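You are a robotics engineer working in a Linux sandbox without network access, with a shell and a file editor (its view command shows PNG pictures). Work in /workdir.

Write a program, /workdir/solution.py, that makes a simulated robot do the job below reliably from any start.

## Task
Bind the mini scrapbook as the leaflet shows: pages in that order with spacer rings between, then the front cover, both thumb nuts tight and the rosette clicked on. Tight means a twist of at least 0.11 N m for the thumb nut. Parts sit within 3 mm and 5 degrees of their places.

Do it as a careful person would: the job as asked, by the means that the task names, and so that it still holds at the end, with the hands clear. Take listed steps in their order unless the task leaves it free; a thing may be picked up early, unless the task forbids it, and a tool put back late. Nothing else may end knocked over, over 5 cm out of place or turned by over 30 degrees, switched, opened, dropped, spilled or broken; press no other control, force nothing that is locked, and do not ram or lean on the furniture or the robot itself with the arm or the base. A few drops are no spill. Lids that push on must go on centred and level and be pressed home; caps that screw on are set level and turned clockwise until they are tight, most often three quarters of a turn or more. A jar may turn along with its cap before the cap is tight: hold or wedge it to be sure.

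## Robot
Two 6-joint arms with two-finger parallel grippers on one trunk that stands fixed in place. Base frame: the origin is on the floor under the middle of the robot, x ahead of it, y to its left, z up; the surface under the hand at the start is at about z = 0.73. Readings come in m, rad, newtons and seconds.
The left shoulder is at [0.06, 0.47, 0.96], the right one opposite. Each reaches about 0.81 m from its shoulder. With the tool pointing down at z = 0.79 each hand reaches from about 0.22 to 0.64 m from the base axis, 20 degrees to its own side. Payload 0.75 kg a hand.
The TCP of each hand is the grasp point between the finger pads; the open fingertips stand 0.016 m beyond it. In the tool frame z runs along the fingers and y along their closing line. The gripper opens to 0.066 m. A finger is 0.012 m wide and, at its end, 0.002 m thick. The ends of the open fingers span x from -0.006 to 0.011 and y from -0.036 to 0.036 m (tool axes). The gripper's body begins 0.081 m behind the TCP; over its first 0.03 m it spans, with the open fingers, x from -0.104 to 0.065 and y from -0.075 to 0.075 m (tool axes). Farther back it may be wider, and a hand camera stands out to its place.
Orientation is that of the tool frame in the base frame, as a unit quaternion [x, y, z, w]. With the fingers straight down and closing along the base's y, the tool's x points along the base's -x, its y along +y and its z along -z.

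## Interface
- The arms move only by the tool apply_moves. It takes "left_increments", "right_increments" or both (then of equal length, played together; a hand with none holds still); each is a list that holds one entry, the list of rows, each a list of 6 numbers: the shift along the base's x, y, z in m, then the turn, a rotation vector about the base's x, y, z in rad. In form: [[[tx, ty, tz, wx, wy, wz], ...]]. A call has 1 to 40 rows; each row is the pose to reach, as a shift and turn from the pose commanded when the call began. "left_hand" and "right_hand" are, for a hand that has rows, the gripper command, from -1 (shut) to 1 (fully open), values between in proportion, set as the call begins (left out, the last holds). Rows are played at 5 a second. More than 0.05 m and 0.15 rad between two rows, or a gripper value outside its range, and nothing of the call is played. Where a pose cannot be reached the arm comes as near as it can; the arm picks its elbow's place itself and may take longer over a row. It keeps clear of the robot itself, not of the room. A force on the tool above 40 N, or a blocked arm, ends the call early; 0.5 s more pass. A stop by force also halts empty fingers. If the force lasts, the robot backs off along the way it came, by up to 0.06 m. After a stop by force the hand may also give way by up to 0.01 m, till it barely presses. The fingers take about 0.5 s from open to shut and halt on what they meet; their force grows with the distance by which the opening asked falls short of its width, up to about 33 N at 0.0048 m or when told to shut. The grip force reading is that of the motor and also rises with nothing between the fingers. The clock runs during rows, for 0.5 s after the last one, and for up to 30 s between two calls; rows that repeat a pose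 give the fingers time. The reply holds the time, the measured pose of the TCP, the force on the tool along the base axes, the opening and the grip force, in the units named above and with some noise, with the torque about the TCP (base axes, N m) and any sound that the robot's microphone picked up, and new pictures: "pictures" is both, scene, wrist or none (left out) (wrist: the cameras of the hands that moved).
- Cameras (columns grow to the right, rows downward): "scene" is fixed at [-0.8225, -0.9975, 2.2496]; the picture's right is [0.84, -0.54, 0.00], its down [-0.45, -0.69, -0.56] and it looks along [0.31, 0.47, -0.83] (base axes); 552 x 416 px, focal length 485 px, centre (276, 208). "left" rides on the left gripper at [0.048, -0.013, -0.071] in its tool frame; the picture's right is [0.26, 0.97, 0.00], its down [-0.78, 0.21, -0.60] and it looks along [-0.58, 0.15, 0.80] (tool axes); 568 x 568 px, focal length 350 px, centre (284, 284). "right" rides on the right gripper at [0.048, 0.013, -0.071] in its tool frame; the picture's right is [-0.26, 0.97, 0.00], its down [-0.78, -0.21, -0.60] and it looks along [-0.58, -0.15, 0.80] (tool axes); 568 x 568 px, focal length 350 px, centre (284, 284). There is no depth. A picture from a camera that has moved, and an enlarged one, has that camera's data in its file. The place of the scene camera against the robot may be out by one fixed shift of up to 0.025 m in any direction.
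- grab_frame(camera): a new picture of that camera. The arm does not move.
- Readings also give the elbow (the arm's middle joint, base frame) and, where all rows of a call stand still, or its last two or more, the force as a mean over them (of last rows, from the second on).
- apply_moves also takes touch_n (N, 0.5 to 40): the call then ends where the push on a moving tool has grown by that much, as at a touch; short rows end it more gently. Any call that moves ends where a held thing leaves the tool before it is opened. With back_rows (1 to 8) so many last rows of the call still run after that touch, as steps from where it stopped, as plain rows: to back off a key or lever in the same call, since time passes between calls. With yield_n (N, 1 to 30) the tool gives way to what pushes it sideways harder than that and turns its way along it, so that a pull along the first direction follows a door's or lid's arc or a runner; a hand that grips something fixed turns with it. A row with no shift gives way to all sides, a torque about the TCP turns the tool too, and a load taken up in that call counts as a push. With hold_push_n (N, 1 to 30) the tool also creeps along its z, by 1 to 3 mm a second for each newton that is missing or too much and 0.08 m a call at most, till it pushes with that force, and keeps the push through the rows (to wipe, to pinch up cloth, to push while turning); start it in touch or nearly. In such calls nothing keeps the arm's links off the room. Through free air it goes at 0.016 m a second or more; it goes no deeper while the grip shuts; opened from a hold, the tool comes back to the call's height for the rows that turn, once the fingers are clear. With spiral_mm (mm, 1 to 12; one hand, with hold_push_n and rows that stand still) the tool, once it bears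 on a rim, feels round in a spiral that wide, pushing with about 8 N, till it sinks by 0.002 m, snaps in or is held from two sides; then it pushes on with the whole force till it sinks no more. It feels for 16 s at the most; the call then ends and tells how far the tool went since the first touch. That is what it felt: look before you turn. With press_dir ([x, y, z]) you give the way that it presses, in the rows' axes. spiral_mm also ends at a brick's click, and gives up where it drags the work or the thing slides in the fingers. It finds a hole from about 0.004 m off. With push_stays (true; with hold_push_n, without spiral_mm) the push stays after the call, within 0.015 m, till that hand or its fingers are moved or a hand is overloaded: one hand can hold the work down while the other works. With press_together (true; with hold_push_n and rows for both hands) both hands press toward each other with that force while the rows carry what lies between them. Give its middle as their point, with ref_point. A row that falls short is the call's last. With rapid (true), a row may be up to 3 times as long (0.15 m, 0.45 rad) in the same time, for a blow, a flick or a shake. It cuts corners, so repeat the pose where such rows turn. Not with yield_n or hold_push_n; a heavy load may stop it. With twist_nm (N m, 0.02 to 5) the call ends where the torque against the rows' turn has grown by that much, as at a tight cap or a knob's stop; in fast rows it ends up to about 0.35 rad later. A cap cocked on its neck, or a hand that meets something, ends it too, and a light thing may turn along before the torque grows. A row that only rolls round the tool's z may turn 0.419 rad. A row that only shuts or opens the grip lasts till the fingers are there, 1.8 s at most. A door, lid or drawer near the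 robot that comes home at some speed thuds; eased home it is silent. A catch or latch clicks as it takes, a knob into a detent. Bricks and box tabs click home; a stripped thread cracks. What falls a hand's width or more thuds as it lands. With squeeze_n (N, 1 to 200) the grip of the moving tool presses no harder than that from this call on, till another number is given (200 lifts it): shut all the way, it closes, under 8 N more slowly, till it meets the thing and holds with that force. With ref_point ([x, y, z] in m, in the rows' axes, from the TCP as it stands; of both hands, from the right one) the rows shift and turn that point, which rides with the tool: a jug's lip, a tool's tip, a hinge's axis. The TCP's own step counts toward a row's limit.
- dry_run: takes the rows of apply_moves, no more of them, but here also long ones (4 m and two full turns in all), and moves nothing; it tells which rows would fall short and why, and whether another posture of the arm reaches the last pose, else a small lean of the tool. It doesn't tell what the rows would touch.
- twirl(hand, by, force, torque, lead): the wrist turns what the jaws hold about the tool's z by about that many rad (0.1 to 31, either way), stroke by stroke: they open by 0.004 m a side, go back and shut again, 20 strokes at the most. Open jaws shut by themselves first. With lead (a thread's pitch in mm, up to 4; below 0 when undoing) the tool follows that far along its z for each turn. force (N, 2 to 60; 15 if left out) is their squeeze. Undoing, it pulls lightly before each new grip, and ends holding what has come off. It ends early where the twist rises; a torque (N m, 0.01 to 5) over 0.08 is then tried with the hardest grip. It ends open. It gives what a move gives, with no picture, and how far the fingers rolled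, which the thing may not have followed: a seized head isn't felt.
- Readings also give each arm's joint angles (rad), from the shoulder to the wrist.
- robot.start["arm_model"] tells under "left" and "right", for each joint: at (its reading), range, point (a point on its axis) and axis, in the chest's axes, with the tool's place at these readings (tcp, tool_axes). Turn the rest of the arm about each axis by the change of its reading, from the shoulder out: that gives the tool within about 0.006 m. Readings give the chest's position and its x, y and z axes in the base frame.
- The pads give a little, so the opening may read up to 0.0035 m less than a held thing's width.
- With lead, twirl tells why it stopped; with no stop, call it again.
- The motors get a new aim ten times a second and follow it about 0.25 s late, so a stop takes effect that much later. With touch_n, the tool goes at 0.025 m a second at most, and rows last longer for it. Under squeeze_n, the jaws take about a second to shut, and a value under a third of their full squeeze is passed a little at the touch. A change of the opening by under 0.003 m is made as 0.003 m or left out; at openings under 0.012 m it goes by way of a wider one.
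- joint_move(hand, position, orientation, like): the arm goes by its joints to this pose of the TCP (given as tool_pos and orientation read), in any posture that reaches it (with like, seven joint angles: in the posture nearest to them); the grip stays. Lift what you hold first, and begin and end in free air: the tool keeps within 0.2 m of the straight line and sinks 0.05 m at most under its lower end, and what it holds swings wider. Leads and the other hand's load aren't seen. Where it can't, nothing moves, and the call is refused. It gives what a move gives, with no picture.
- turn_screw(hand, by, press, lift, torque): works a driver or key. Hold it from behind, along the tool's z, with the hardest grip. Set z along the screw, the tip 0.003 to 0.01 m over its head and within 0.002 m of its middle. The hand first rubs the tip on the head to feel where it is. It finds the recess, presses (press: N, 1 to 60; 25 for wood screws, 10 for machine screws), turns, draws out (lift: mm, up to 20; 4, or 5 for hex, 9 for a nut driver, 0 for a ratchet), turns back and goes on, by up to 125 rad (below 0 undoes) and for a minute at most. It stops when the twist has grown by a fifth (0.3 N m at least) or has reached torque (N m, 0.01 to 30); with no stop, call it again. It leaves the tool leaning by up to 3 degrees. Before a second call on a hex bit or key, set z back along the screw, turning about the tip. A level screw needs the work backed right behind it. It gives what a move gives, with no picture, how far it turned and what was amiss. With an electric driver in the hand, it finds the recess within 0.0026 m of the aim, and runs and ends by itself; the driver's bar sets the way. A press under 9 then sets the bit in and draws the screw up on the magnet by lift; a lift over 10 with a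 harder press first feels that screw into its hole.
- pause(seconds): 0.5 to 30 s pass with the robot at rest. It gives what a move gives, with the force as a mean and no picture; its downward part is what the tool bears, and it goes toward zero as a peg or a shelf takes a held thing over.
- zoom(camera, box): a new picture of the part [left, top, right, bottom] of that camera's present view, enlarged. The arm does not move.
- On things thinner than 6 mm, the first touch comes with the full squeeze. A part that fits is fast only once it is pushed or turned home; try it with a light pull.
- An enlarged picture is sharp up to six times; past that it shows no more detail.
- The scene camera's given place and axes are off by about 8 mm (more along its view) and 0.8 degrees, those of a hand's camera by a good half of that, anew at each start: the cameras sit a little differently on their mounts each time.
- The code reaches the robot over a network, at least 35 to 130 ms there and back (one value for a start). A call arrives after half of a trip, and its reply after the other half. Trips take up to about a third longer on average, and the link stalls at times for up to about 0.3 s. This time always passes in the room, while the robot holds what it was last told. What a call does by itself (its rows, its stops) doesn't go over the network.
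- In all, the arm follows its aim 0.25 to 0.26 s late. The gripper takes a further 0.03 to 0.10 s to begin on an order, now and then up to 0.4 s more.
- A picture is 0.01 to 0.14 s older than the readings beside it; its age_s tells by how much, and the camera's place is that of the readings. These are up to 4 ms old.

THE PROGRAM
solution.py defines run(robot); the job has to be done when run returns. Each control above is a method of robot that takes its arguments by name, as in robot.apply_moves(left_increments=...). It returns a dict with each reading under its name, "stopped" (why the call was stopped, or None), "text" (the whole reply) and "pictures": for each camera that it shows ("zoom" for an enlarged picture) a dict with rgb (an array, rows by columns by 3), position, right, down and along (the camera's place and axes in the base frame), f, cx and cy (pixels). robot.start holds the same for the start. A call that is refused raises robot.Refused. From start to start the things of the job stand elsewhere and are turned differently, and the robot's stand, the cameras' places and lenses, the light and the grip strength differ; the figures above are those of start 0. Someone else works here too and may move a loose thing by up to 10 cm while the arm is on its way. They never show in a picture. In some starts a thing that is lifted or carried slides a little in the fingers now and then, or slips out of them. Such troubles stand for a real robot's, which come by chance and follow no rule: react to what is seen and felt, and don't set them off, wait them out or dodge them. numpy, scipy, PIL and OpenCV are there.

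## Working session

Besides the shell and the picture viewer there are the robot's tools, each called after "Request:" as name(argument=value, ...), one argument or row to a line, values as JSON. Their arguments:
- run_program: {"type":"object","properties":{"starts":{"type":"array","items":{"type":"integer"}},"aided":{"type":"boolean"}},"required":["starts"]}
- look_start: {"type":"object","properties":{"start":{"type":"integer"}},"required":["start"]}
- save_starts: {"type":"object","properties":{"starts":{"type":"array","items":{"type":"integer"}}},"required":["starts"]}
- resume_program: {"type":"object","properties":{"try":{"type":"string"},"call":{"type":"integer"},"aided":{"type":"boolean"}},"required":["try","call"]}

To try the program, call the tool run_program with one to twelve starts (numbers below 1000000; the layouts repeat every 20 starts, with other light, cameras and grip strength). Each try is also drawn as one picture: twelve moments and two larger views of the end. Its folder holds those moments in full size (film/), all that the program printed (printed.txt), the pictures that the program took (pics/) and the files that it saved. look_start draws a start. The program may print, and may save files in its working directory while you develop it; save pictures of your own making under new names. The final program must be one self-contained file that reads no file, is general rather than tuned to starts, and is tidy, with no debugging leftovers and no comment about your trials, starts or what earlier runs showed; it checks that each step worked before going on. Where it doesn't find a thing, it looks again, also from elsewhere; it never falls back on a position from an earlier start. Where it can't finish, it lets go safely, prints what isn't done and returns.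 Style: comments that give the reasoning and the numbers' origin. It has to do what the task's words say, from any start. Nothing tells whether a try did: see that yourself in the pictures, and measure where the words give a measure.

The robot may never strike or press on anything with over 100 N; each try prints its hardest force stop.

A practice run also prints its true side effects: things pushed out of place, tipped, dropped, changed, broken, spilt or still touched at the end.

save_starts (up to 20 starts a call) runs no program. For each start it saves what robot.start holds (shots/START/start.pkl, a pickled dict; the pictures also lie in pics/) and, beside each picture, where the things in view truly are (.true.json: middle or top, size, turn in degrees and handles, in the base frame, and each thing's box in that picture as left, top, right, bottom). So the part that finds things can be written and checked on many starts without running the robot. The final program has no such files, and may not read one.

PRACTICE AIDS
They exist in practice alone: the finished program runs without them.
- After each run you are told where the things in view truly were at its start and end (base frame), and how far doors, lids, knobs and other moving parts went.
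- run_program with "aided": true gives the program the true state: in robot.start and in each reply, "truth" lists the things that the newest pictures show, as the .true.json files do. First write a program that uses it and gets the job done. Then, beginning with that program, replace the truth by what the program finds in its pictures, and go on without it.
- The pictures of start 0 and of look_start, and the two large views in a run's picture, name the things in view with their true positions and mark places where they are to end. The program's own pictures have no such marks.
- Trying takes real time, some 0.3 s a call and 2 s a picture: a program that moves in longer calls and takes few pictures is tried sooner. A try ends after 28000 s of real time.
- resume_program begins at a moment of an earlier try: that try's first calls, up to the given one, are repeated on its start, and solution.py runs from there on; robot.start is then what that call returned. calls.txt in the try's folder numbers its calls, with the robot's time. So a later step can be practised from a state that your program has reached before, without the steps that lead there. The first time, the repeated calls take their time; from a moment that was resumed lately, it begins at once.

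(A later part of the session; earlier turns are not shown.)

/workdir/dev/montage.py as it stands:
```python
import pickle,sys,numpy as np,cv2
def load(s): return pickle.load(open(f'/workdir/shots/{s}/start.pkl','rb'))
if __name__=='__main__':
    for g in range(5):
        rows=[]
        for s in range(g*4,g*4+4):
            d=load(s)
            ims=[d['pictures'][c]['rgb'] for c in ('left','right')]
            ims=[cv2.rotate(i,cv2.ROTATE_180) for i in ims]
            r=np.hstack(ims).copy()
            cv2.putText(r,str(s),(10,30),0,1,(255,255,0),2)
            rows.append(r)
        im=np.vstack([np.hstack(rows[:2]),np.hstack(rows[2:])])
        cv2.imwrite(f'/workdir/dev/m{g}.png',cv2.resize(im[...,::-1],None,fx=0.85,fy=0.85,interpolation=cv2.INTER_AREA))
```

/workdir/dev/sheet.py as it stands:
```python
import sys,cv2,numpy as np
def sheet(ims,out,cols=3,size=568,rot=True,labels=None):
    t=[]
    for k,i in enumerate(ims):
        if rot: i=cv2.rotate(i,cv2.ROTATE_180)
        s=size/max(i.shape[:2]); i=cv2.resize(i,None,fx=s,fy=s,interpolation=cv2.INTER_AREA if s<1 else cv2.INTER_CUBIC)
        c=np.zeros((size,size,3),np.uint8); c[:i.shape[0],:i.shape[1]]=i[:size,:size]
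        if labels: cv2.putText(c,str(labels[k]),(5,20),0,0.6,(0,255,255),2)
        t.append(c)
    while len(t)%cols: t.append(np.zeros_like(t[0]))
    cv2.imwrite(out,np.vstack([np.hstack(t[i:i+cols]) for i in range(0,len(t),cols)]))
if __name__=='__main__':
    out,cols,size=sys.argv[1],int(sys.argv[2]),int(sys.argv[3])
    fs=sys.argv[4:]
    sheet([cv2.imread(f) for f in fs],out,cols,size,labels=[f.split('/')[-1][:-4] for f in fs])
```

View /workdir/dev/a.png

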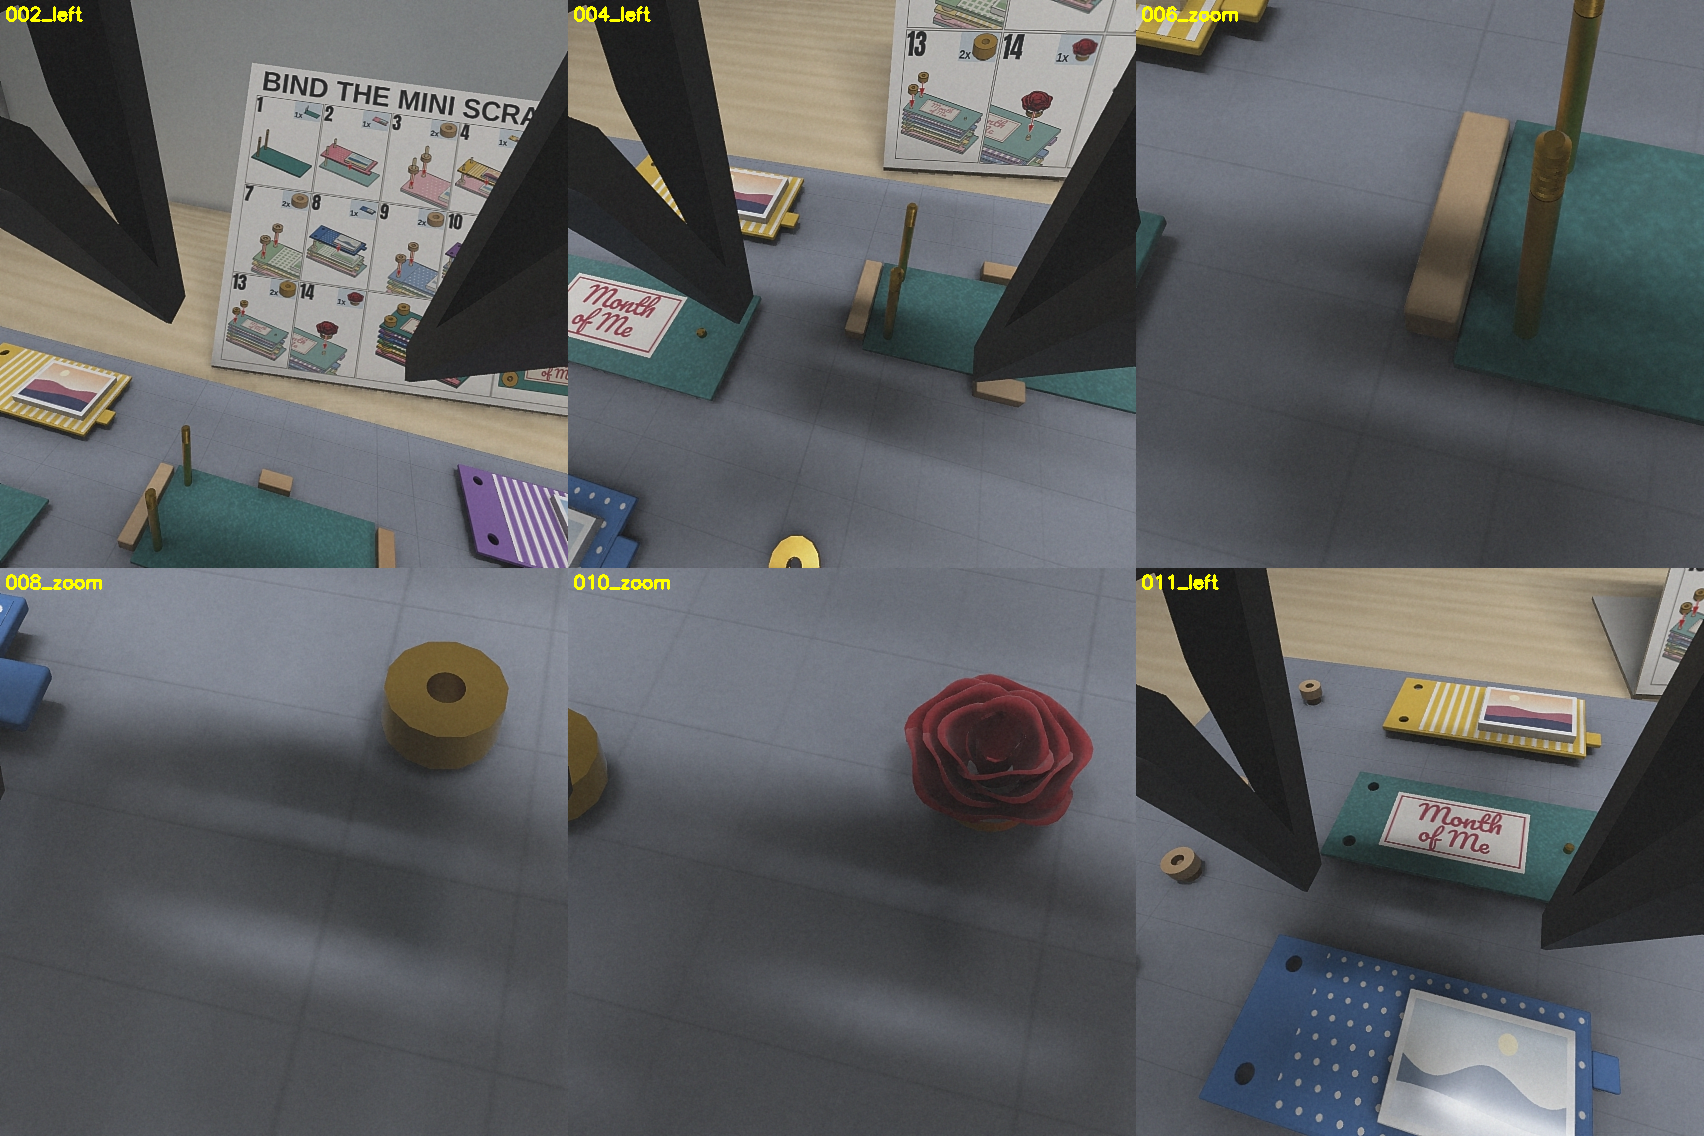

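View /workdir/dev/b.png

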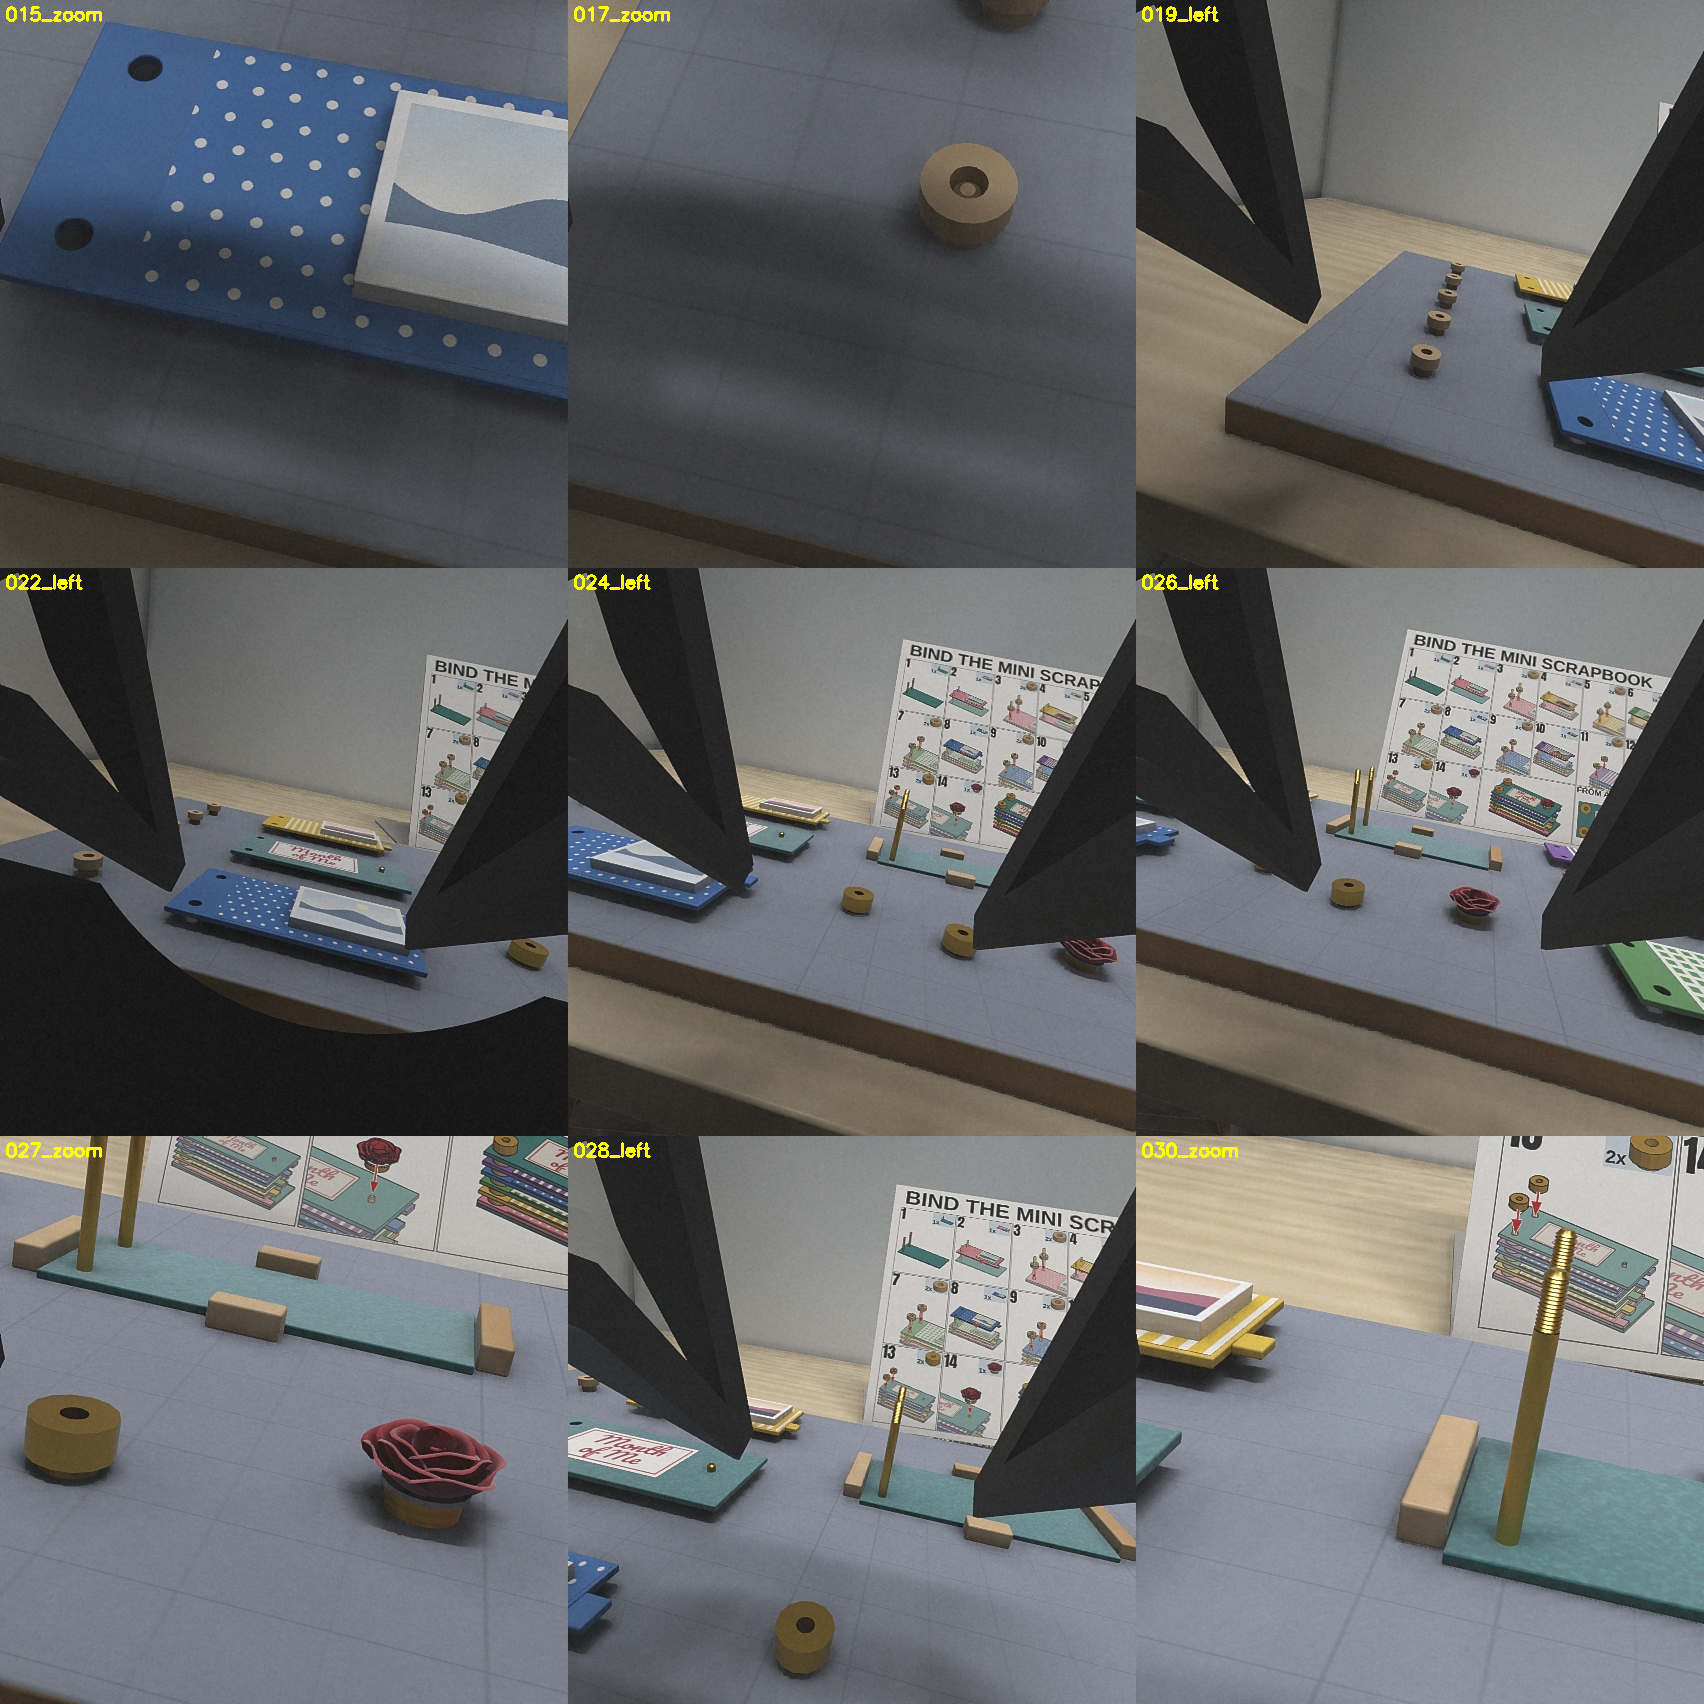

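```bash
cd /workdir; cat > dev/kin.py <<'E'
import numpy as np, cv2, pickle, json
from scipy.spatial.transform import Rotation as Rot
np.set_printoptions(precision=4,suppress=True,linewidth=200)
def rot(v): return cv2.Rodrigues(np.asarray(v,float))[0]
def rotvec(R): return Rot.from_matrix(R).as_rotvec()
DOWN=np.diag([-1.,1,-1])
J6=[0,1,3,4,5,6]
class Kin:
    def __init__(s,start,side):
        m=start['arm_model'][side]
        c=np.array([0,0,round(start['chest position'][2],2)])
        s.at=np.array(m['at'])[J6]; s.pt=np.array(m['point'])[J6]+c
        a=np.array(m['axis'])[J6]; s.ax=a/np.linalg.norm(a,axis=1)[:,None]
        s.tcp=np.array(m['tcp'])+c; s.R=Rot.from_matrix(np.array(m['tool_axes']).T).as_matrix()
        s.range=np.array(m['range'])[J6]
    def fk(s,q,jac=False):
        R,t=np.eye(3),np.zeros(3); A=[];P=[]
        for i in range(6):
            A.append(R@s.ax[i]); P.append(R@s.pt[i]+t)
            Ri=rot(s.ax[i]*(q[i]-s.at[i])); t=t+R@(s.pt[i]-Ri@s.pt[i]); R=R@Ri
        p=R@s.tcp+t
        if jac:
            A=np.array(A);P=np.array(P)
            return p,R@s.R,np.vstack([np.cross(A,p-P).T,A.T])
        return p,R@s.R
    def ik(s,p,R,q):
        q=np.array(q,float)
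        for _ in range(60):
            p0,R0,J=s.fk(q,True); e=np.r_[p-p0,rotvec(R@R0.T)]
            if np.abs(e).max()<1e-7: break
            d=np.linalg.solve(J.T@J+1e-6*np.eye(6),J.T@e); q+=d*min(1,0.3/np.abs(d).max())
        return q
def tool(az,tilt,flip=False):
    """tool z leans by tilt toward azimuth az (deg); camera behind (or ahead when flipped)"""
    R=rot([0,0,np.radians(az)])@rot([0,-np.radians(tilt),0])@DOWN
    return R@rot([0,0,np.pi]) if flip else R
class Arm:
    def __init__(s,robot,side):
        s.robot,s.side=robot,side; s.k=Kin(robot.start,side)
        s.read(robot.start); s.cp,s.cr=s.p.copy(),s.r; s.qc=s.q.copy()
    def read(s,rep):
        s.rep=rep
        s.p=np.array(rep[s.side+'_tool_pos']); s.r=Rot.from_quat(rep[s.side+'_orientation']).as_matrix()
        s.f=np.array(rep[s.side+'_ft_force']); s.w=rep[s.side+'_gripper_width']; s.q=np.array(rep[s.side+'_joint angles'])[J6]
    def play(s,poses,**kw):
        rows=[[float(x) for x in (*(p-s.cp),*rotvec(r@s.cr.T))] for p,r in poses]
        if 'hand' in kw: kw[s.side+'_hand']=kw.pop('hand')
        rep=s.robot.apply_moves(**{s.side+'_increments':[rows]},**kw)
        s.cp,s.cr=poses[-1]; s.qc=s.k.ik(s.cp,s.cr,s.qc)
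        s.read(rep)
        if rep['stopped'] or 'reach' in rep['text']: print('!!',rep['stopped'],[l for l in rep['text'].split('\n') if 'reach' in l])
        return rep
    def cmd(s,p,r,step=0.03,hold=0,n=None,**kw):
        d=np.array(p)-s.cp; w=rotvec(r@s.cr.T)
        n=n or int(max(1,np.ceil(np.linalg.norm(d)/step),np.ceil(np.linalg.norm(w)/0.12)))
        return s.play([(s.cp+d*min(1,(i+1)/n),rot(w*min(1,(i+1)/n))@s.cr) for i in range(n+hold)],**kw)
    def cmdq(s,qs,**kw): return s.play([s.k.fk(q) for q in qs],**kw)
    def err(s,p,r): return np.r_[(s.p-p)*1000,np.degrees(rotvec(s.r@r.T))]
E
python3 - <<'E'
import sys; sys.path.insert(0,'/workdir/dev')
from kin import *
st=pickle.load(open('/workdir/shots/0/start.pkl','rb')); log=pickle.load(open('/workdir/runs/003_start0/log.pkl','rb'))
k=Kin(st,'left')
for r in log:
    if 'left_tool_pos' in r and 'left' in r['pictures']:
        q=np.array(r['left_joint angles'])[J6]; p,R=k.fk(q)
        Rm=Rot.from_quat(r['left_orientation']).as_matrix(); c=r['pictures']['left']
        Rc=np.array([c['right'],c['down'],c['along']]).T
        print((p-r['left_tool_pos'])*1000,np.degrees(rotvec(R@Rm.T)),Rm.T@(c['position']-r['left_tool_pos'])*1000,np.degrees(rotvec(Rm.T@Rc)))
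print(log[0].keys()); print([ (t['name']) for t in log[0]['truth']] if isinstance(log[0]['truth'],list) else log[0]['truth'].keys())
for r in log[2:3]:
    T=r['truth']; T=T if isinstance(T,list) else T['things']
    for t in T:
        if t['name'] not in('spacer ring','photo page'): print(t)
E
cat dev/kin.py > solution.py; cat >> solution.py <<'E'
def run(robot):
    L,R=Arm(robot,'left'),Arm(robot,'right')
    log=[]
    L.cmd([0.3,0.3,0.95],DOWN)
    R.cmd([0.45,-0.03,0.90],tool(48,25))
    q0=R.qc.copy(); print(q0)
    amp=0.03
    seq=list(np.arange(0,amp,0.003))+list(np.arange(amp,-amp,-0.002))+list(np.arange(-amp,amp,0.002))+list(np.arange(amp,0,-0.001))
    sg=np.array([1,1,-1,1,1,1.])
    for a in seq:
        rep=R.cmdq([q0+a*sg]); log.append((R.qc.copy(),R.q.copy(),R.p.copy(),R.r.copy(),R.f.copy(),rep['right_moment'],rep['time_s']))
    for i in range(3):
        rep=robot.pause(seconds=3); R.read(rep); print(R.q,R.p,R.f)
    pickle.dump(log,open('log.pkl','wb'))
    R.cmd([0.40,-0.05,0.88],tool(90,0))
    L.cmd([0.2,0.10,0.90],tool(-37,50),pictures='both')
    robot.grab_frame(camera='right')
    L.cmd([0.38,0.15,0.88],tool(0,0),pictures='both')
    R.cmd([0.38,-0.08,0.92],tool(90,55),pictures='both')
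    L.cmd([0.38,0.15,0.88],tool(0,0),hand=-1,hold=5,pictures='both')
    robot.grab_frame(camera='right')
E
```

```text
[ 0.2759  0.7002 -0.144 ] [0.1171 0.0676 0.1109] [ 46.874  -11.6093 -71.5273] [-31.1146 -23.96    72.5581]
[0.2266 0.3498 0.3286] [-0.0068  0.0403  0.011 ] [ 47.2239 -11.4638 -71.7771] [-31.1329 -23.9634  72.5697]
[0.2951 0.1763 0.1301] [ 0.0651 -0.0802  0.0778] [ 47.3228 -11.7358 -71.8479] [-31.2328 -23.9824  72.5258]
[ 0.1341  0.1757 -0.2864] [ 0.1255 -0.0777  0.016 ] [ 47.4144 -11.9339 -71.5495] [-31.2671 -24.0068  72.5819]
[ 0.025   0.3264 -0.2218] [ 0.1466  0.1081 -0.032 ] [ 47.2647 -11.7266 -71.7249] [-31.1621 -23.8766  72.594 ]
[ 0.081  -0.1007  0.143 ] [-0.0737 -0.0834  0.0654] [ 47.5722 -11.8655 -71.6984] [-31.1693 -24.0426  72.4822]
[0.0976 0.2342 0.1359] [ 0.0351 -0.0071  0.1284] [ 47.2412 -11.7374 -72.0805] [-31.1709 -23.95    72.5075]
[-0.0943 -0.0937  0.0721] [ 0.0149 -0.0004 -0.0828] [ 47.2018 -11.6462 -71.9212] [-31.1604 -23.9993  72.5755]
[-0.1707  0.1499 -0.0404] [-0.0304 -0.0772 -0.0746] [ 46.8375 -11.5671 -70.7763] [-31.0291 -24.1942  72.5082]
[0.3728 0.4904 0.071 ] [-0.0325 -0.0882  0.0369] [ 46.6703 -11.3679 -70.9993] [-31.0936 -24.1241  72.4536]
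[ 0.1345  0.1935 -0.2274] [0.0807 0.0237 0.042 ] [ 46.8866 -11.7637 -71.1205] [-31.1253 -23.9894  72.5948]
[ 0.6088  0.3388 -0.1543] [-0.0208 -0.0596 -0.0316] [ 46.6462 -11.4447 -71.147 ] [-31.0418 -24.0947  72.4939]
[-0.1187 -0.3631  0.3917] [ 0.0418 -0.02   -0.0363] [ 46.7287 -11.7376 -70.9003] [-31.1055 -24.049   72.5809]
[-0.3987 -0.1143 -0.0709] [-0.0535  0.0306 -0.094 ] [ 47.3547 -11.7377 -71.6968] [-31.1056 -24.0795  72.6316]
dict_keys(['stopped', 'text', 'time_s', 'left_tool_pos', 'left_orientation', 'left_ft_force', 'left_moment', 'left_gripper_width', 'left_grasp_force', 'left_joint angles', 'left_elbow', 'left hand out of reach, approached as far as the arm can', 'right_tool_pos', 'right_orientation', 'right_ft_force', 'right_moment', 'right_gripper_width', 'right_grasp_force', 'right_joint angles', 'right_elbow', "left joints allow a turn about the tool's z of", 'chest position', 'chest axes', 'truth', 'pictures'])
['photo page', 'spacer ring', 'photo page', 'spacer ring', 'photo page', 'spacer ring', 'photo page', 'spacer ring', 'photo page', 'spacer ring', 'front cover', 'thumb nut', 'snap rosette', 'back cover', 'binding board', 'mini scrapbook leaflet']
{'name': 'front cover', 'centre': [0.433, 0.17, 0.758], 'size': [0.135, 0.058, 0.007], 'yaw': -90.0, 'tilt': 0, 'foot_top_z': [0.755, 0.762]}
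{'name': 'thumb nut', 'centre': [0.358, 0.045, 0.753], 'size': [0.018, 0.018, 0.011], 'yaw': 90.0, 'tilt': 0, 'foot_top_z': [0.748, 0.759]}
{'name': 'thumb nut', 'centre': [0.34, -0.013, 0.753], 'size': [0.018, 0.018, 0.011], 'yaw': 114.0, 'tilt': 0, 'foot_top_z': [0.748, 0.759]}
{'name': 'snap rosette', 'centre': [0.358, -0.082, 0.757], 'size': [0.029, 0.029, 0.017], 'yaw': 90.0, 'tilt': 0, 'foot_top_z': [0.748, 0.765]}
{'name': 'binding board', 'centre': [0.433, -0.02, 0.744], 'size': [0.78, 0.31, 0.028], 'yaw': -90.0, 'tilt': 0, 'foot_top_z': [0.73, 0.758]}
{'name': 'back cover', 'centre': [0.478, -0.025, 0.778], 'size': [0.135, 0.058, 0.06], 'yaw': -90.0, 'tilt': 0, 'foot_top_z': [0.748, 0.808]}
```

Request:
run_program(
  starts=[0],
  aided=true,
)

```text
start 0: the program ran to its end; ended at 108 s after 112 calls; force stops 0; side effects: none; picture: runs/004_start0/film.png
truly, at the start (base frame, m): photo page middle [0.433, -0.22, 0.759], turned -90.0 degrees; spacer ring middle [0.333, 0.3, 0.757], turned -90.0 degrees; spacer ring middle [0.333, -0.34, 0.757], turned -90.0 degrees; photo page middle [0.533, 0.17, 0.759], turned -90.0 degrees; spacer ring middle [0.383, 0.3, 0.757], turned -90.0 degrees; spacer ring middle [0.383, -0.34, 0.757], turned -90.0 degrees; photo page middle [0.333, -0.22, 0.759], turned -90.0 degrees; spacer ring middle [0.433, -0.34, 0.757], turned -90.0 degrees; photo page middle [0.333, 0.17, 0.759], turned -90.0 degrees; spacer ring middle [0.483, -0.34, 0.757], turned -90.0 degrees; photo page middle [0.533, -0.22, 0.759], turned -90.0 degrees; spacer ring middle [0.533, -0.34, 0.757], turned -90.0 degrees; front cover middle [0.433, 0.17, 0.758], turned -90.0 degrees; thumb nut middle [0.358, 0.045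, 0.753], turned 90.0 degrees; thumb nut middle [0.34, -0.013, 0.753], turned 114.0 degrees; snap rosette middle [0.358, -0.082, 0.757], turned 90.0 degrees
truly, at the end (base frame, m): photo page middle [0.433, -0.22, 0.759], turned -90.0 degrees; spacer ring middle [0.333, 0.3, 0.757], turned -90.0 degrees; photo page middle [0.533, 0.17, 0.759], turned -90.0 degrees; spacer ring middle [0.383, 0.3, 0.757], turned -90.0 degrees; photo page middle [0.333, -0.22, 0.759], turned -90.0 degrees; spacer ring middle [0.433, 0.3, 0.757], turned -90.0 degrees; photo page middle [0.333, 0.17, 0.759], turned -90.0 degrees; spacer ring middle [0.483, 0.3, 0.757], turned -90.0 degrees; photo page middle [0.533, -0.22, 0.759], turned -90.0 degrees; spacer ring middle [0.533, 0.3, 0.757], turned -90.0 degrees; front cover middle [0.433, 0.17, 0.758], turned -90.0 degrees; thumb nut middle [0.358, 0.045, 0.753], turned 90.0 degrees; snap rosette middle [0.358, -0.082, 0.757], turned 90.0 degrees; binding board middle [0.433, -0.02, 0.744], turned -90.0 degrees; back cover middle [0.478, -0.025, 0.778], turned -90.0 degrees; mini scrapbook leaflet middle [0.743, -0.128, 0.863], turned -82.0 degrees
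[ 0.8469  0.5993  1.2867 -0.0054  0.82    0.0112]
[ 0.843  0.618  1.297  0.026  0.815 -0.01 ] [ 0.4462 -0.0309  0.8865] [ 4.3  5.3 -0.3]
[ 0.843  0.616  1.297  0.026  0.815 -0.01 ] [ 0.4464 -0.0309  0.8865] [ 3.9  5.2 -0.6]
[ 0.843  0.616  1.297  0.024  0.817 -0.01 ] [ 0.4467 -0.0313  0.8871] [ 0.1  0.  -2.5]
```

```bash
cd /workdir; python3 -c "import matplotlib; print(matplotlib.__version__)"; python3 - <<'E'
import sys; sys.path.insert(0,'/workdir/dev')
from kin import *
log=pickle.load(open('/workdir/runs/004_start0/log.pkl','rb'))
q0=log[0][0]
for i,l in enumerate(log):
    if i%2==0: print(i,round((l[0]-q0)[0]*1000),np.round((l[1]-q0)*1000).astype(int),np.round((l[1]-l[0])*1000).astype(int),l[4],l[5])
E
ls runs/004_start0/pics/*.png | tail -12
```

```text
0 0 [ -9 -16  27  22  -1 -18] [ -9 -16  27  22  -1 -18] [-8.2 -9.2  0.9] [-0.27, 0.2, 0.0]
2 6 [ -1  -7  17  22  -1 -14] [ -7 -13  23  16  -7 -20] [ -8.6 -10.1  -1.1] [0.25, -0.21, -0.02]
4 12 [  5   0  13  31  -1 -13] [ -7 -12  25  19 -13 -25] [ -8.1 -10.2  -0.5] [0.12, -0.07, 0.0]
6 18 [ 8  7  5 42 11 -8] [-10 -11  23  24  -7 -26] [ -8.8 -10.3  -0.5] [0.26, -0.14, -0.02]
8 24 [13 12 -1 50 11 -4] [-11 -12  23  26 -13 -28] [ -9.5 -10.4  -1.3] [0.1, -0.18, 0.03]
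10 30 [ 22  19 -11  49  23  10] [ -8 -11  19  19  -7 -20] [ -7.9 -10.8  -1.1] [0.18, -0.13, 0.0]
12 26 [ 22  21 -15  49  25   8] [ -4  -5  11  23  -1 -18] [-5.1 -4.8  0.4] [0.09, -0.18, -0.04]
14 22 [ 19  21 -13  47  20   5] [ -3  -1   9  25  -2 -17] [1.6 2.6 2.2] [-0.16, 0.22, 0.03]
16 18 [ 12  21 -11  47  16  -1] [ -6   3   7  29  -2 -19] [4.1 4.6 2.1] [-0.2, 0.26, -0.02]
18 14 [10 21 -8 43 13 -2] [ -4   7   6  29  -1 -16] [5.3 5.8 1.6] [-0.14, 0.2, -0.04]
20 10 [ 8 21 -6 29 11 -2] [ -2  11   4  19   1 -12] [5.3 6.4 1.7] [-0.19, 0.18, -0.02]
22 6 [ 3 21  5 29  6 -8] [ -3  15  11  23   0 -14] [ 0.8  2.5 -1.3] [-0.04, 0.06, -0.02]
24 2 [ -4  21   5  29   0 -16] [ -6  19   7  27  -2 -18] [7.6 9.6 0. ] [-0.25, 0.22, -0.03]
26 -2 [ -7  19   6  19  -5 -21] [ -5  21   4  21  -3 -19] [8.  9.4 0.2] [-0.21, 0.28, -0.01]
28 -6 [ -9  19  13  19  -7 -23] [ -3  25   7  25  -1 -17] [ 8.8 10.4 -0.3] [-0.26, 0.24, 0.0]
30 -10 [-16  19  15  21  -7 -30] [ -6  29   5  31   3 -20] [ 7.8 10.2 -1.3] [-0.19, 0.09, 0.01]
32 -14 [-18  17  17  14 -12 -30] [ -4  31   3  28   2 -16] [ 8.8 10.  -1.8] [-0.11, 0.14, -0.04]
34 -18 [-23  15  22  14 -17 -44] [ -5  33   4  32   1 -26] [ 8.5  9.9 -2.7] [-0.12, 0.11, -0.04]
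36 -22 [-27  12  22   8 -17 -49] [ -5  34   0  30   5 -27] [ 8.9 11.4 -1.6] [-0.15, 0.18, -0.03]
38 -26 [-30  10  22   3 -17 -51] [ -4  36  -4  29   9 -25] [ 9.9 11.8 -0.5] [-0.17, 0.26, -0.03]
40 -30 [-34   7  24  -2 -19 -53] [ -4  37  -6  28  11 -23] [10.1 12.5 -1.8] [-0.18, 0.28, 0.02]
42 -26 [-34   5  31   3 -24 -53] [ -8  31   5  29   2 -27] [ 9.9 11.4 -0.5] [-0.28, 0.18, -0.01]
44 -22 [-32   5  31   5 -26 -53] [-10  27   9  27  -4 -31] [10.2  9.6 -1.3] [-0.29, 0.27, -0.01]
46 -18 [-27   5  31   5 -24 -41] [ -9  23  13  23  -6 -23] [ 2.7  2.9 -3.8] [0.16, -0.23, 0.02]
48 -14 [-23   3  31  10 -22 -39] [ -9  17  17  24  -8 -25] [-0.6 -1.4 -3.5] [0.08, -0.11, 0.04]
50 -10 [-18   3  20  14  -8 -34] [ -8  13  10  24   2 -24] [-4.6 -5.7 -4.4] [0.2, -0.17, 0.01]
52 -6 [-14   3  19  15  -7 -32] [ -8   9  13  21  -1 -26] [-4.7 -6.2 -3.3] [0.17, -0.22, 0.02]
54 -2 [-13   3  19  17  -5 -30] [-11   5  17  19  -3 -28] [-1.8 -3.  -1.5] [0.06, -0.14, 0.03]
56 2 [ -9   3  12  22   2 -21] [-11   1  14  20   0 -23] [-6.6 -8.5 -1.5] [0.16, -0.25, 0.04]
58 6 [ -4   3  12  33   2 -16] [-10  -3  18  27  -4 -22] [-6.8 -9.2 -1.7] [0.17, -0.28, -0.02]
60 10 [  1   3  10  33   2 -16] [ -9  -7  20  23  -8 -26] [-6.2 -7.8 -0.4] [0.02, 0.01, -0.01]
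62 14 [  5   5   5  33   7 -13] [ -9  -9  19  19  -7 -27] [ -8.3 -10.5  -0.3] [0.1, -0.04, 0.02]
64 18 [ 8 10 -1 42 11 -9] [-10  -8  17  24  -7 -27] [-6.7 -8.2  1.3] [0.07, -0.05, 0.02]
66 22 [13 10 -1 42 11 -2] [ -9 -12  21  20 -11 -24] [-6.4 -9.2  0.2] [0.09, -0.07, 0.02]
68 26 [ 15  17 -11  49  21   1] [-11  -9  15  23  -5 -25] [-6.8 -7.9  0.1] [0.08, -0.08, 0.01]
70 30 [ 22  19 -11  49  21   8] [ -8 -11  19  19  -9 -22] [-4.  -7.   1.6] [-0.07, 0.03, 0.02]
72 28 [ 22  21 -13  49  21   8] [ -6  -7  15  21  -7 -20] [-8.5 -8.  -0.3] [0.08, -0.14, -0.02]
74 26 [ 22  21 -13  49  21   8] [ -4  -5  13  23  -5 -18] [-4.3 -4.3  0.1] [0.04, -0.15, -0.01]
76 24 [ 19  21 -15  50  23   5] [ -5  -3   9  26  -1 -19] [-5.9 -5.9 -0.5] [0.18, -0.25, 0.01]
78 22 [ 19  22 -15  45  23   5] [ -3   0   7  23   1 -17] [-5.9 -6.7 -0.3] [0.27, -0.18, -0.07]
80 20 [17 22 -9 43 16  5] [ -3   2  11  23  -4 -15] [4.8 5.9 3. ] [-0.23, 0.3, -0.01]
82 18 [15 22 -9 43 16  1] [ -3   4   9  25  -2 -17] [0.3 0.3 0.6] [-0.06, 0.09, -0.04]
84 16 [13 22 -9 42 16  1] [ -3   6   7  26   0 -15] [-0.5  0.8  0. ] [-0.03, 0.07, -0.06]
86 14 [12 22 -9 42 16 -1] [ -2   8   5  28   2 -15] [-1.2 -0.8  0.4] [0.11, -0.08, -0.08]
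88 12 [10 22 -6 38 11 -4] [ -2  10   6  26  -1 -16] [6.5 7.5 0.8] [-0.19, 0.31, -0.05]
90 10 [ 5 21 -1 38  6 -9] [ -5  11   9  28  -4 -19] [3.3 5.  0.2] [-0.08, 0.07, -0.04]
92 8 [  5  21   3  31   4 -13] [ -3  13  11  23  -4 -21] [5.3 6.6 0.4] [-0.08, -0.03, 0.01]
94 6 [  3  21   3  31   2 -14] [ -3  15   9  25  -4 -20] [ 4.   5.1 -0.4] [0.03, 0.09, -0.07]
96 4 [ -1  21   5  31   4 -20] [ -5  17   9  27   0 -24] [ 4.2  5.6 -1.2] [0.0, 0.02, -0.05]
98 2 [ -4  21   5  31   2 -21] [ -6  19   7  29   0 -23] [4.6 7.2 0.1] [-0.19, 0.16, -0.02]
runs/004_start0/pics/000_right.png
runs/004_start0/pics/000_scene.png
runs/004_start0/pics/124_left.png
runs/004_start0/pics/124_scene.png
runs/004_start0/pics/125_right.png
runs/004_start0/pics/126_left.png
runs/004_start0/pics/126_scene.png
runs/004_start0/pics/127_right.png
runs/004_start0/pics/127_scene.png
runs/004_start0/pics/128_left.png
runs/004_start0/pics/128_scene.png
runs/004_start0/pics/129_right.pngTraceback (most recent call last):
  File "<string>", line 1, in <module>
    import matplotlib; print(matplotlib.__version__)
    ^^^^^^^^^^^^^^^^^
ModuleNotFoundError: No module named 'matplotlib'
```

```bash
cd /workdir/runs/004_start0/pics; python3 /workdir/dev/sheet.py /workdir/dev/a.png 3 568 124_left.png 125_right.png 126_left.png 127_right.png 128_left.png 129_right.png
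```

```text
(no output)
```

View /workdir/dev/a.png

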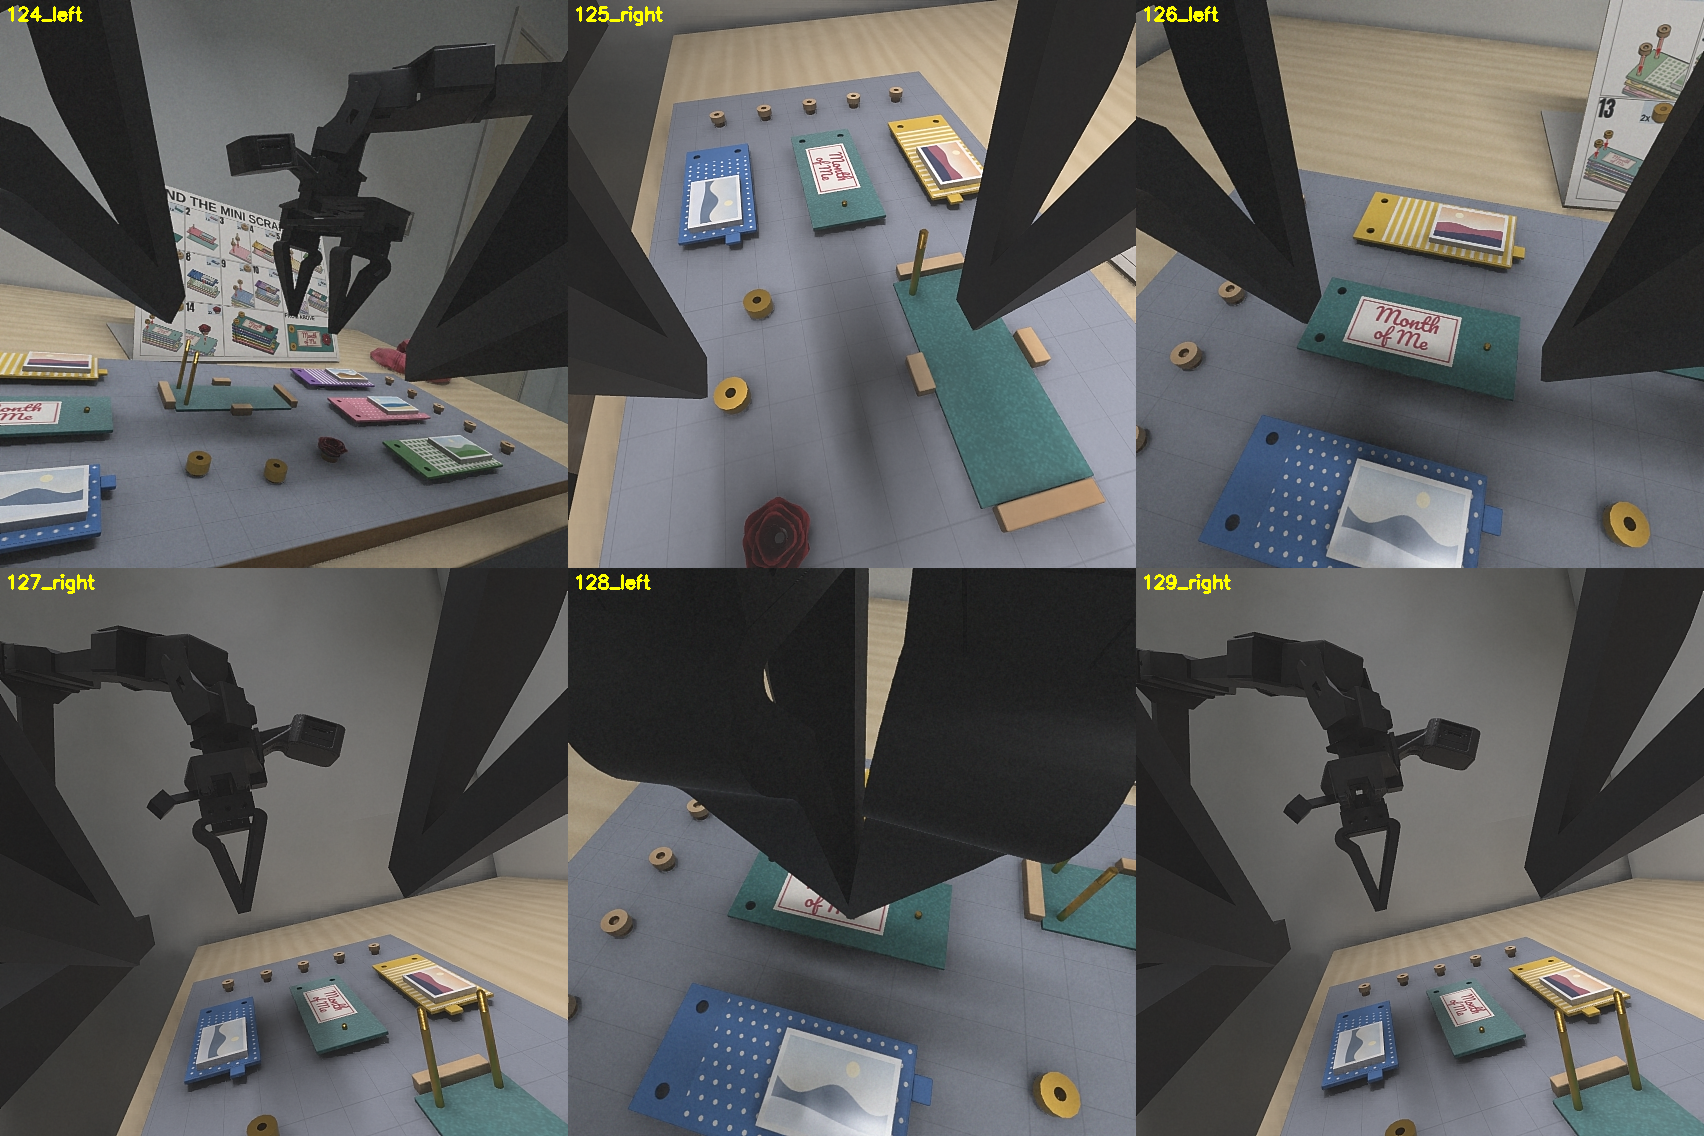

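View /workdir/runs/004_start0/film.png

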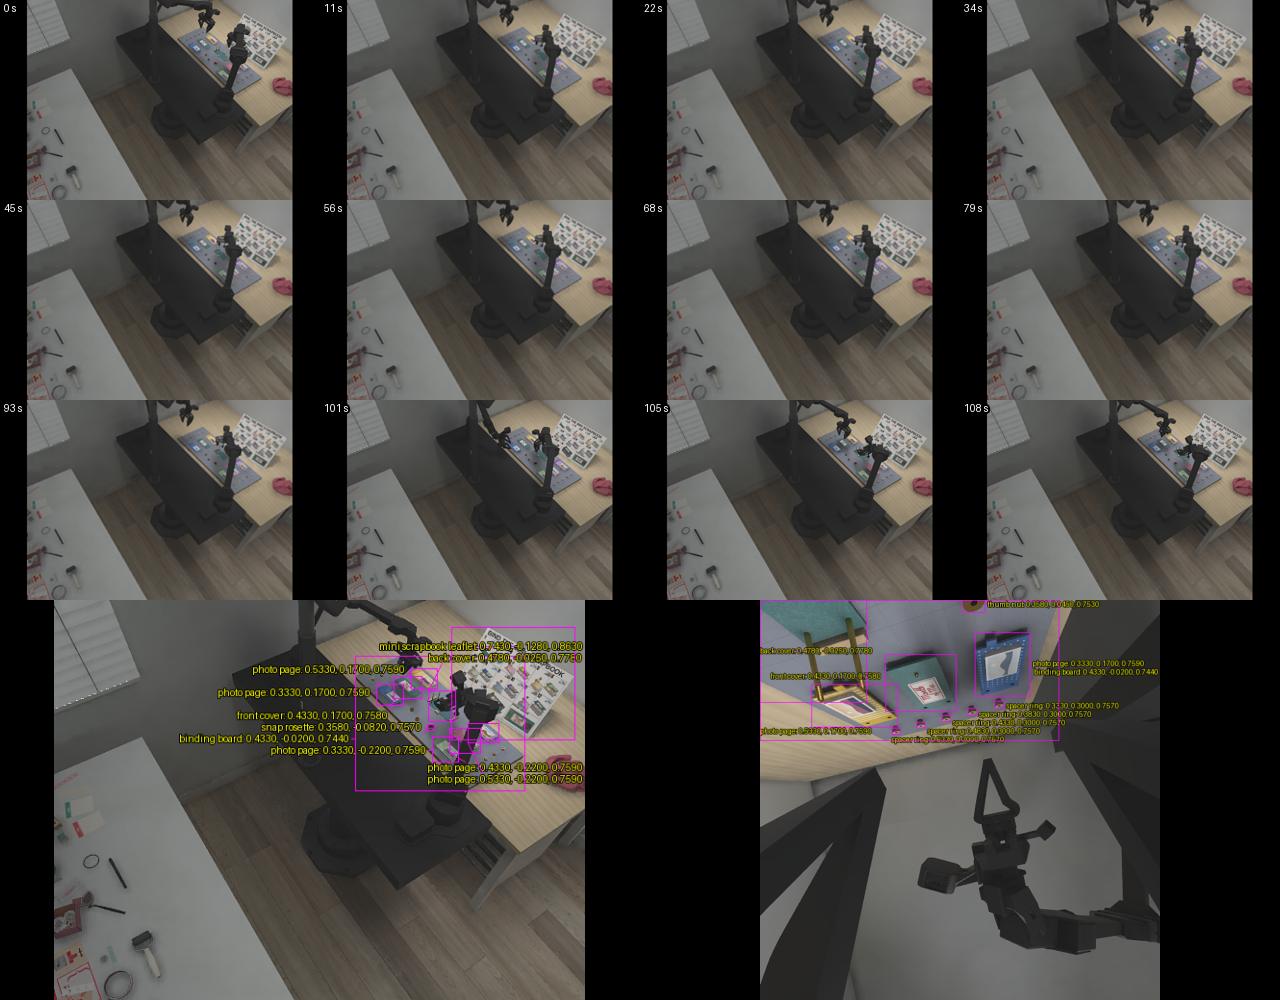

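```bash
cd /workdir/runs/003_start0/pics; cat 022_left.json; python3 - <<'E'
import cv2,numpy as np
a=cv2.imread('022_left.png'); b=cv2.imread('023_zoom.png'); c=cv2.imread('../../../shots/17/pics/000_scene.png')
g=lambda i:(255*(i/255.)**0.5).astype(np.uint8)
cv2.imwrite('/workdir/dev/a.png',np.hstack([g(a)[::-1,::-1],g(b)[::-1,::-1],cv2.resize(g(c),(754,568))]))
E
```

```text
{"position": [0.1674, 0.172, 0.8428], "right": [-0.193, 0.9678, -0.1615], "down": [0.2726, 0.211, 0.9387], "along": [0.9426, 0.1371, -0.3046], "f": 350.1, "cx": 284.0, "cy": 284.0, "age_s": 0.021}
```

View /workdir/dev/a.png

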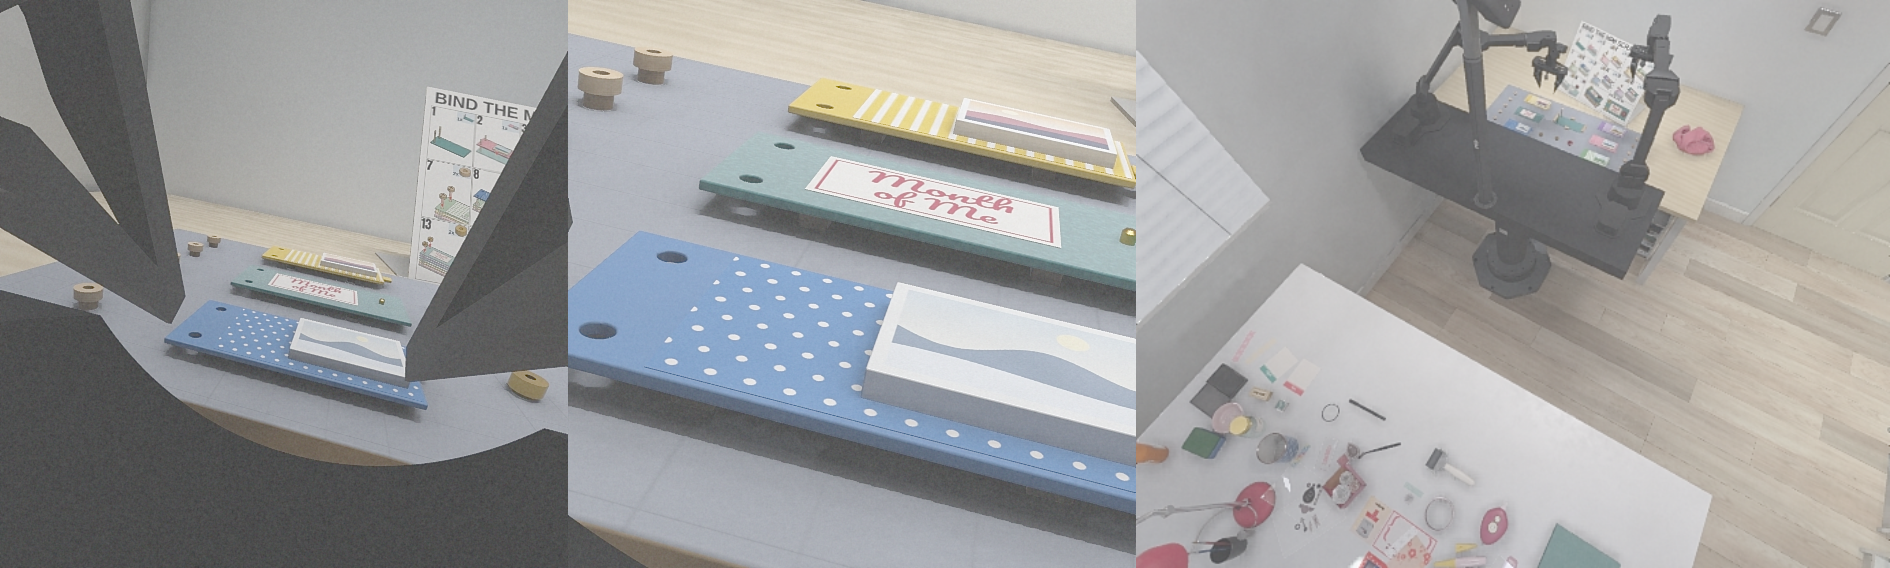

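```bash
cd /workdir; cat > dev/t1.py <<'E'
import sys; sys.path.insert(0,'/workdir/dev')
from kin import *
from montage import load
from sheet import sheet
ims=[]
for s,c in ((0,'right'),(2,'left'),(6,'left'),(18,'left'),(19,'left'),(10,'left')):
    g=np.log(load(s)['pictures'][c]['rgb'].astype(np.float32).sum(2)+10)
    h=cv2.GaussianBlur(g,(0,0),0.8)-cv2.GaussianBlur(g,(0,0),3)
    ims.append(cv2.cvtColor(np.clip(128+h*5000,0,255).astype(np.uint8),cv2.COLOR_GRAY2BGR))
sheet(ims,'dev/a.png')
E
python3 dev/t1.py
```

```text
(no output)
```

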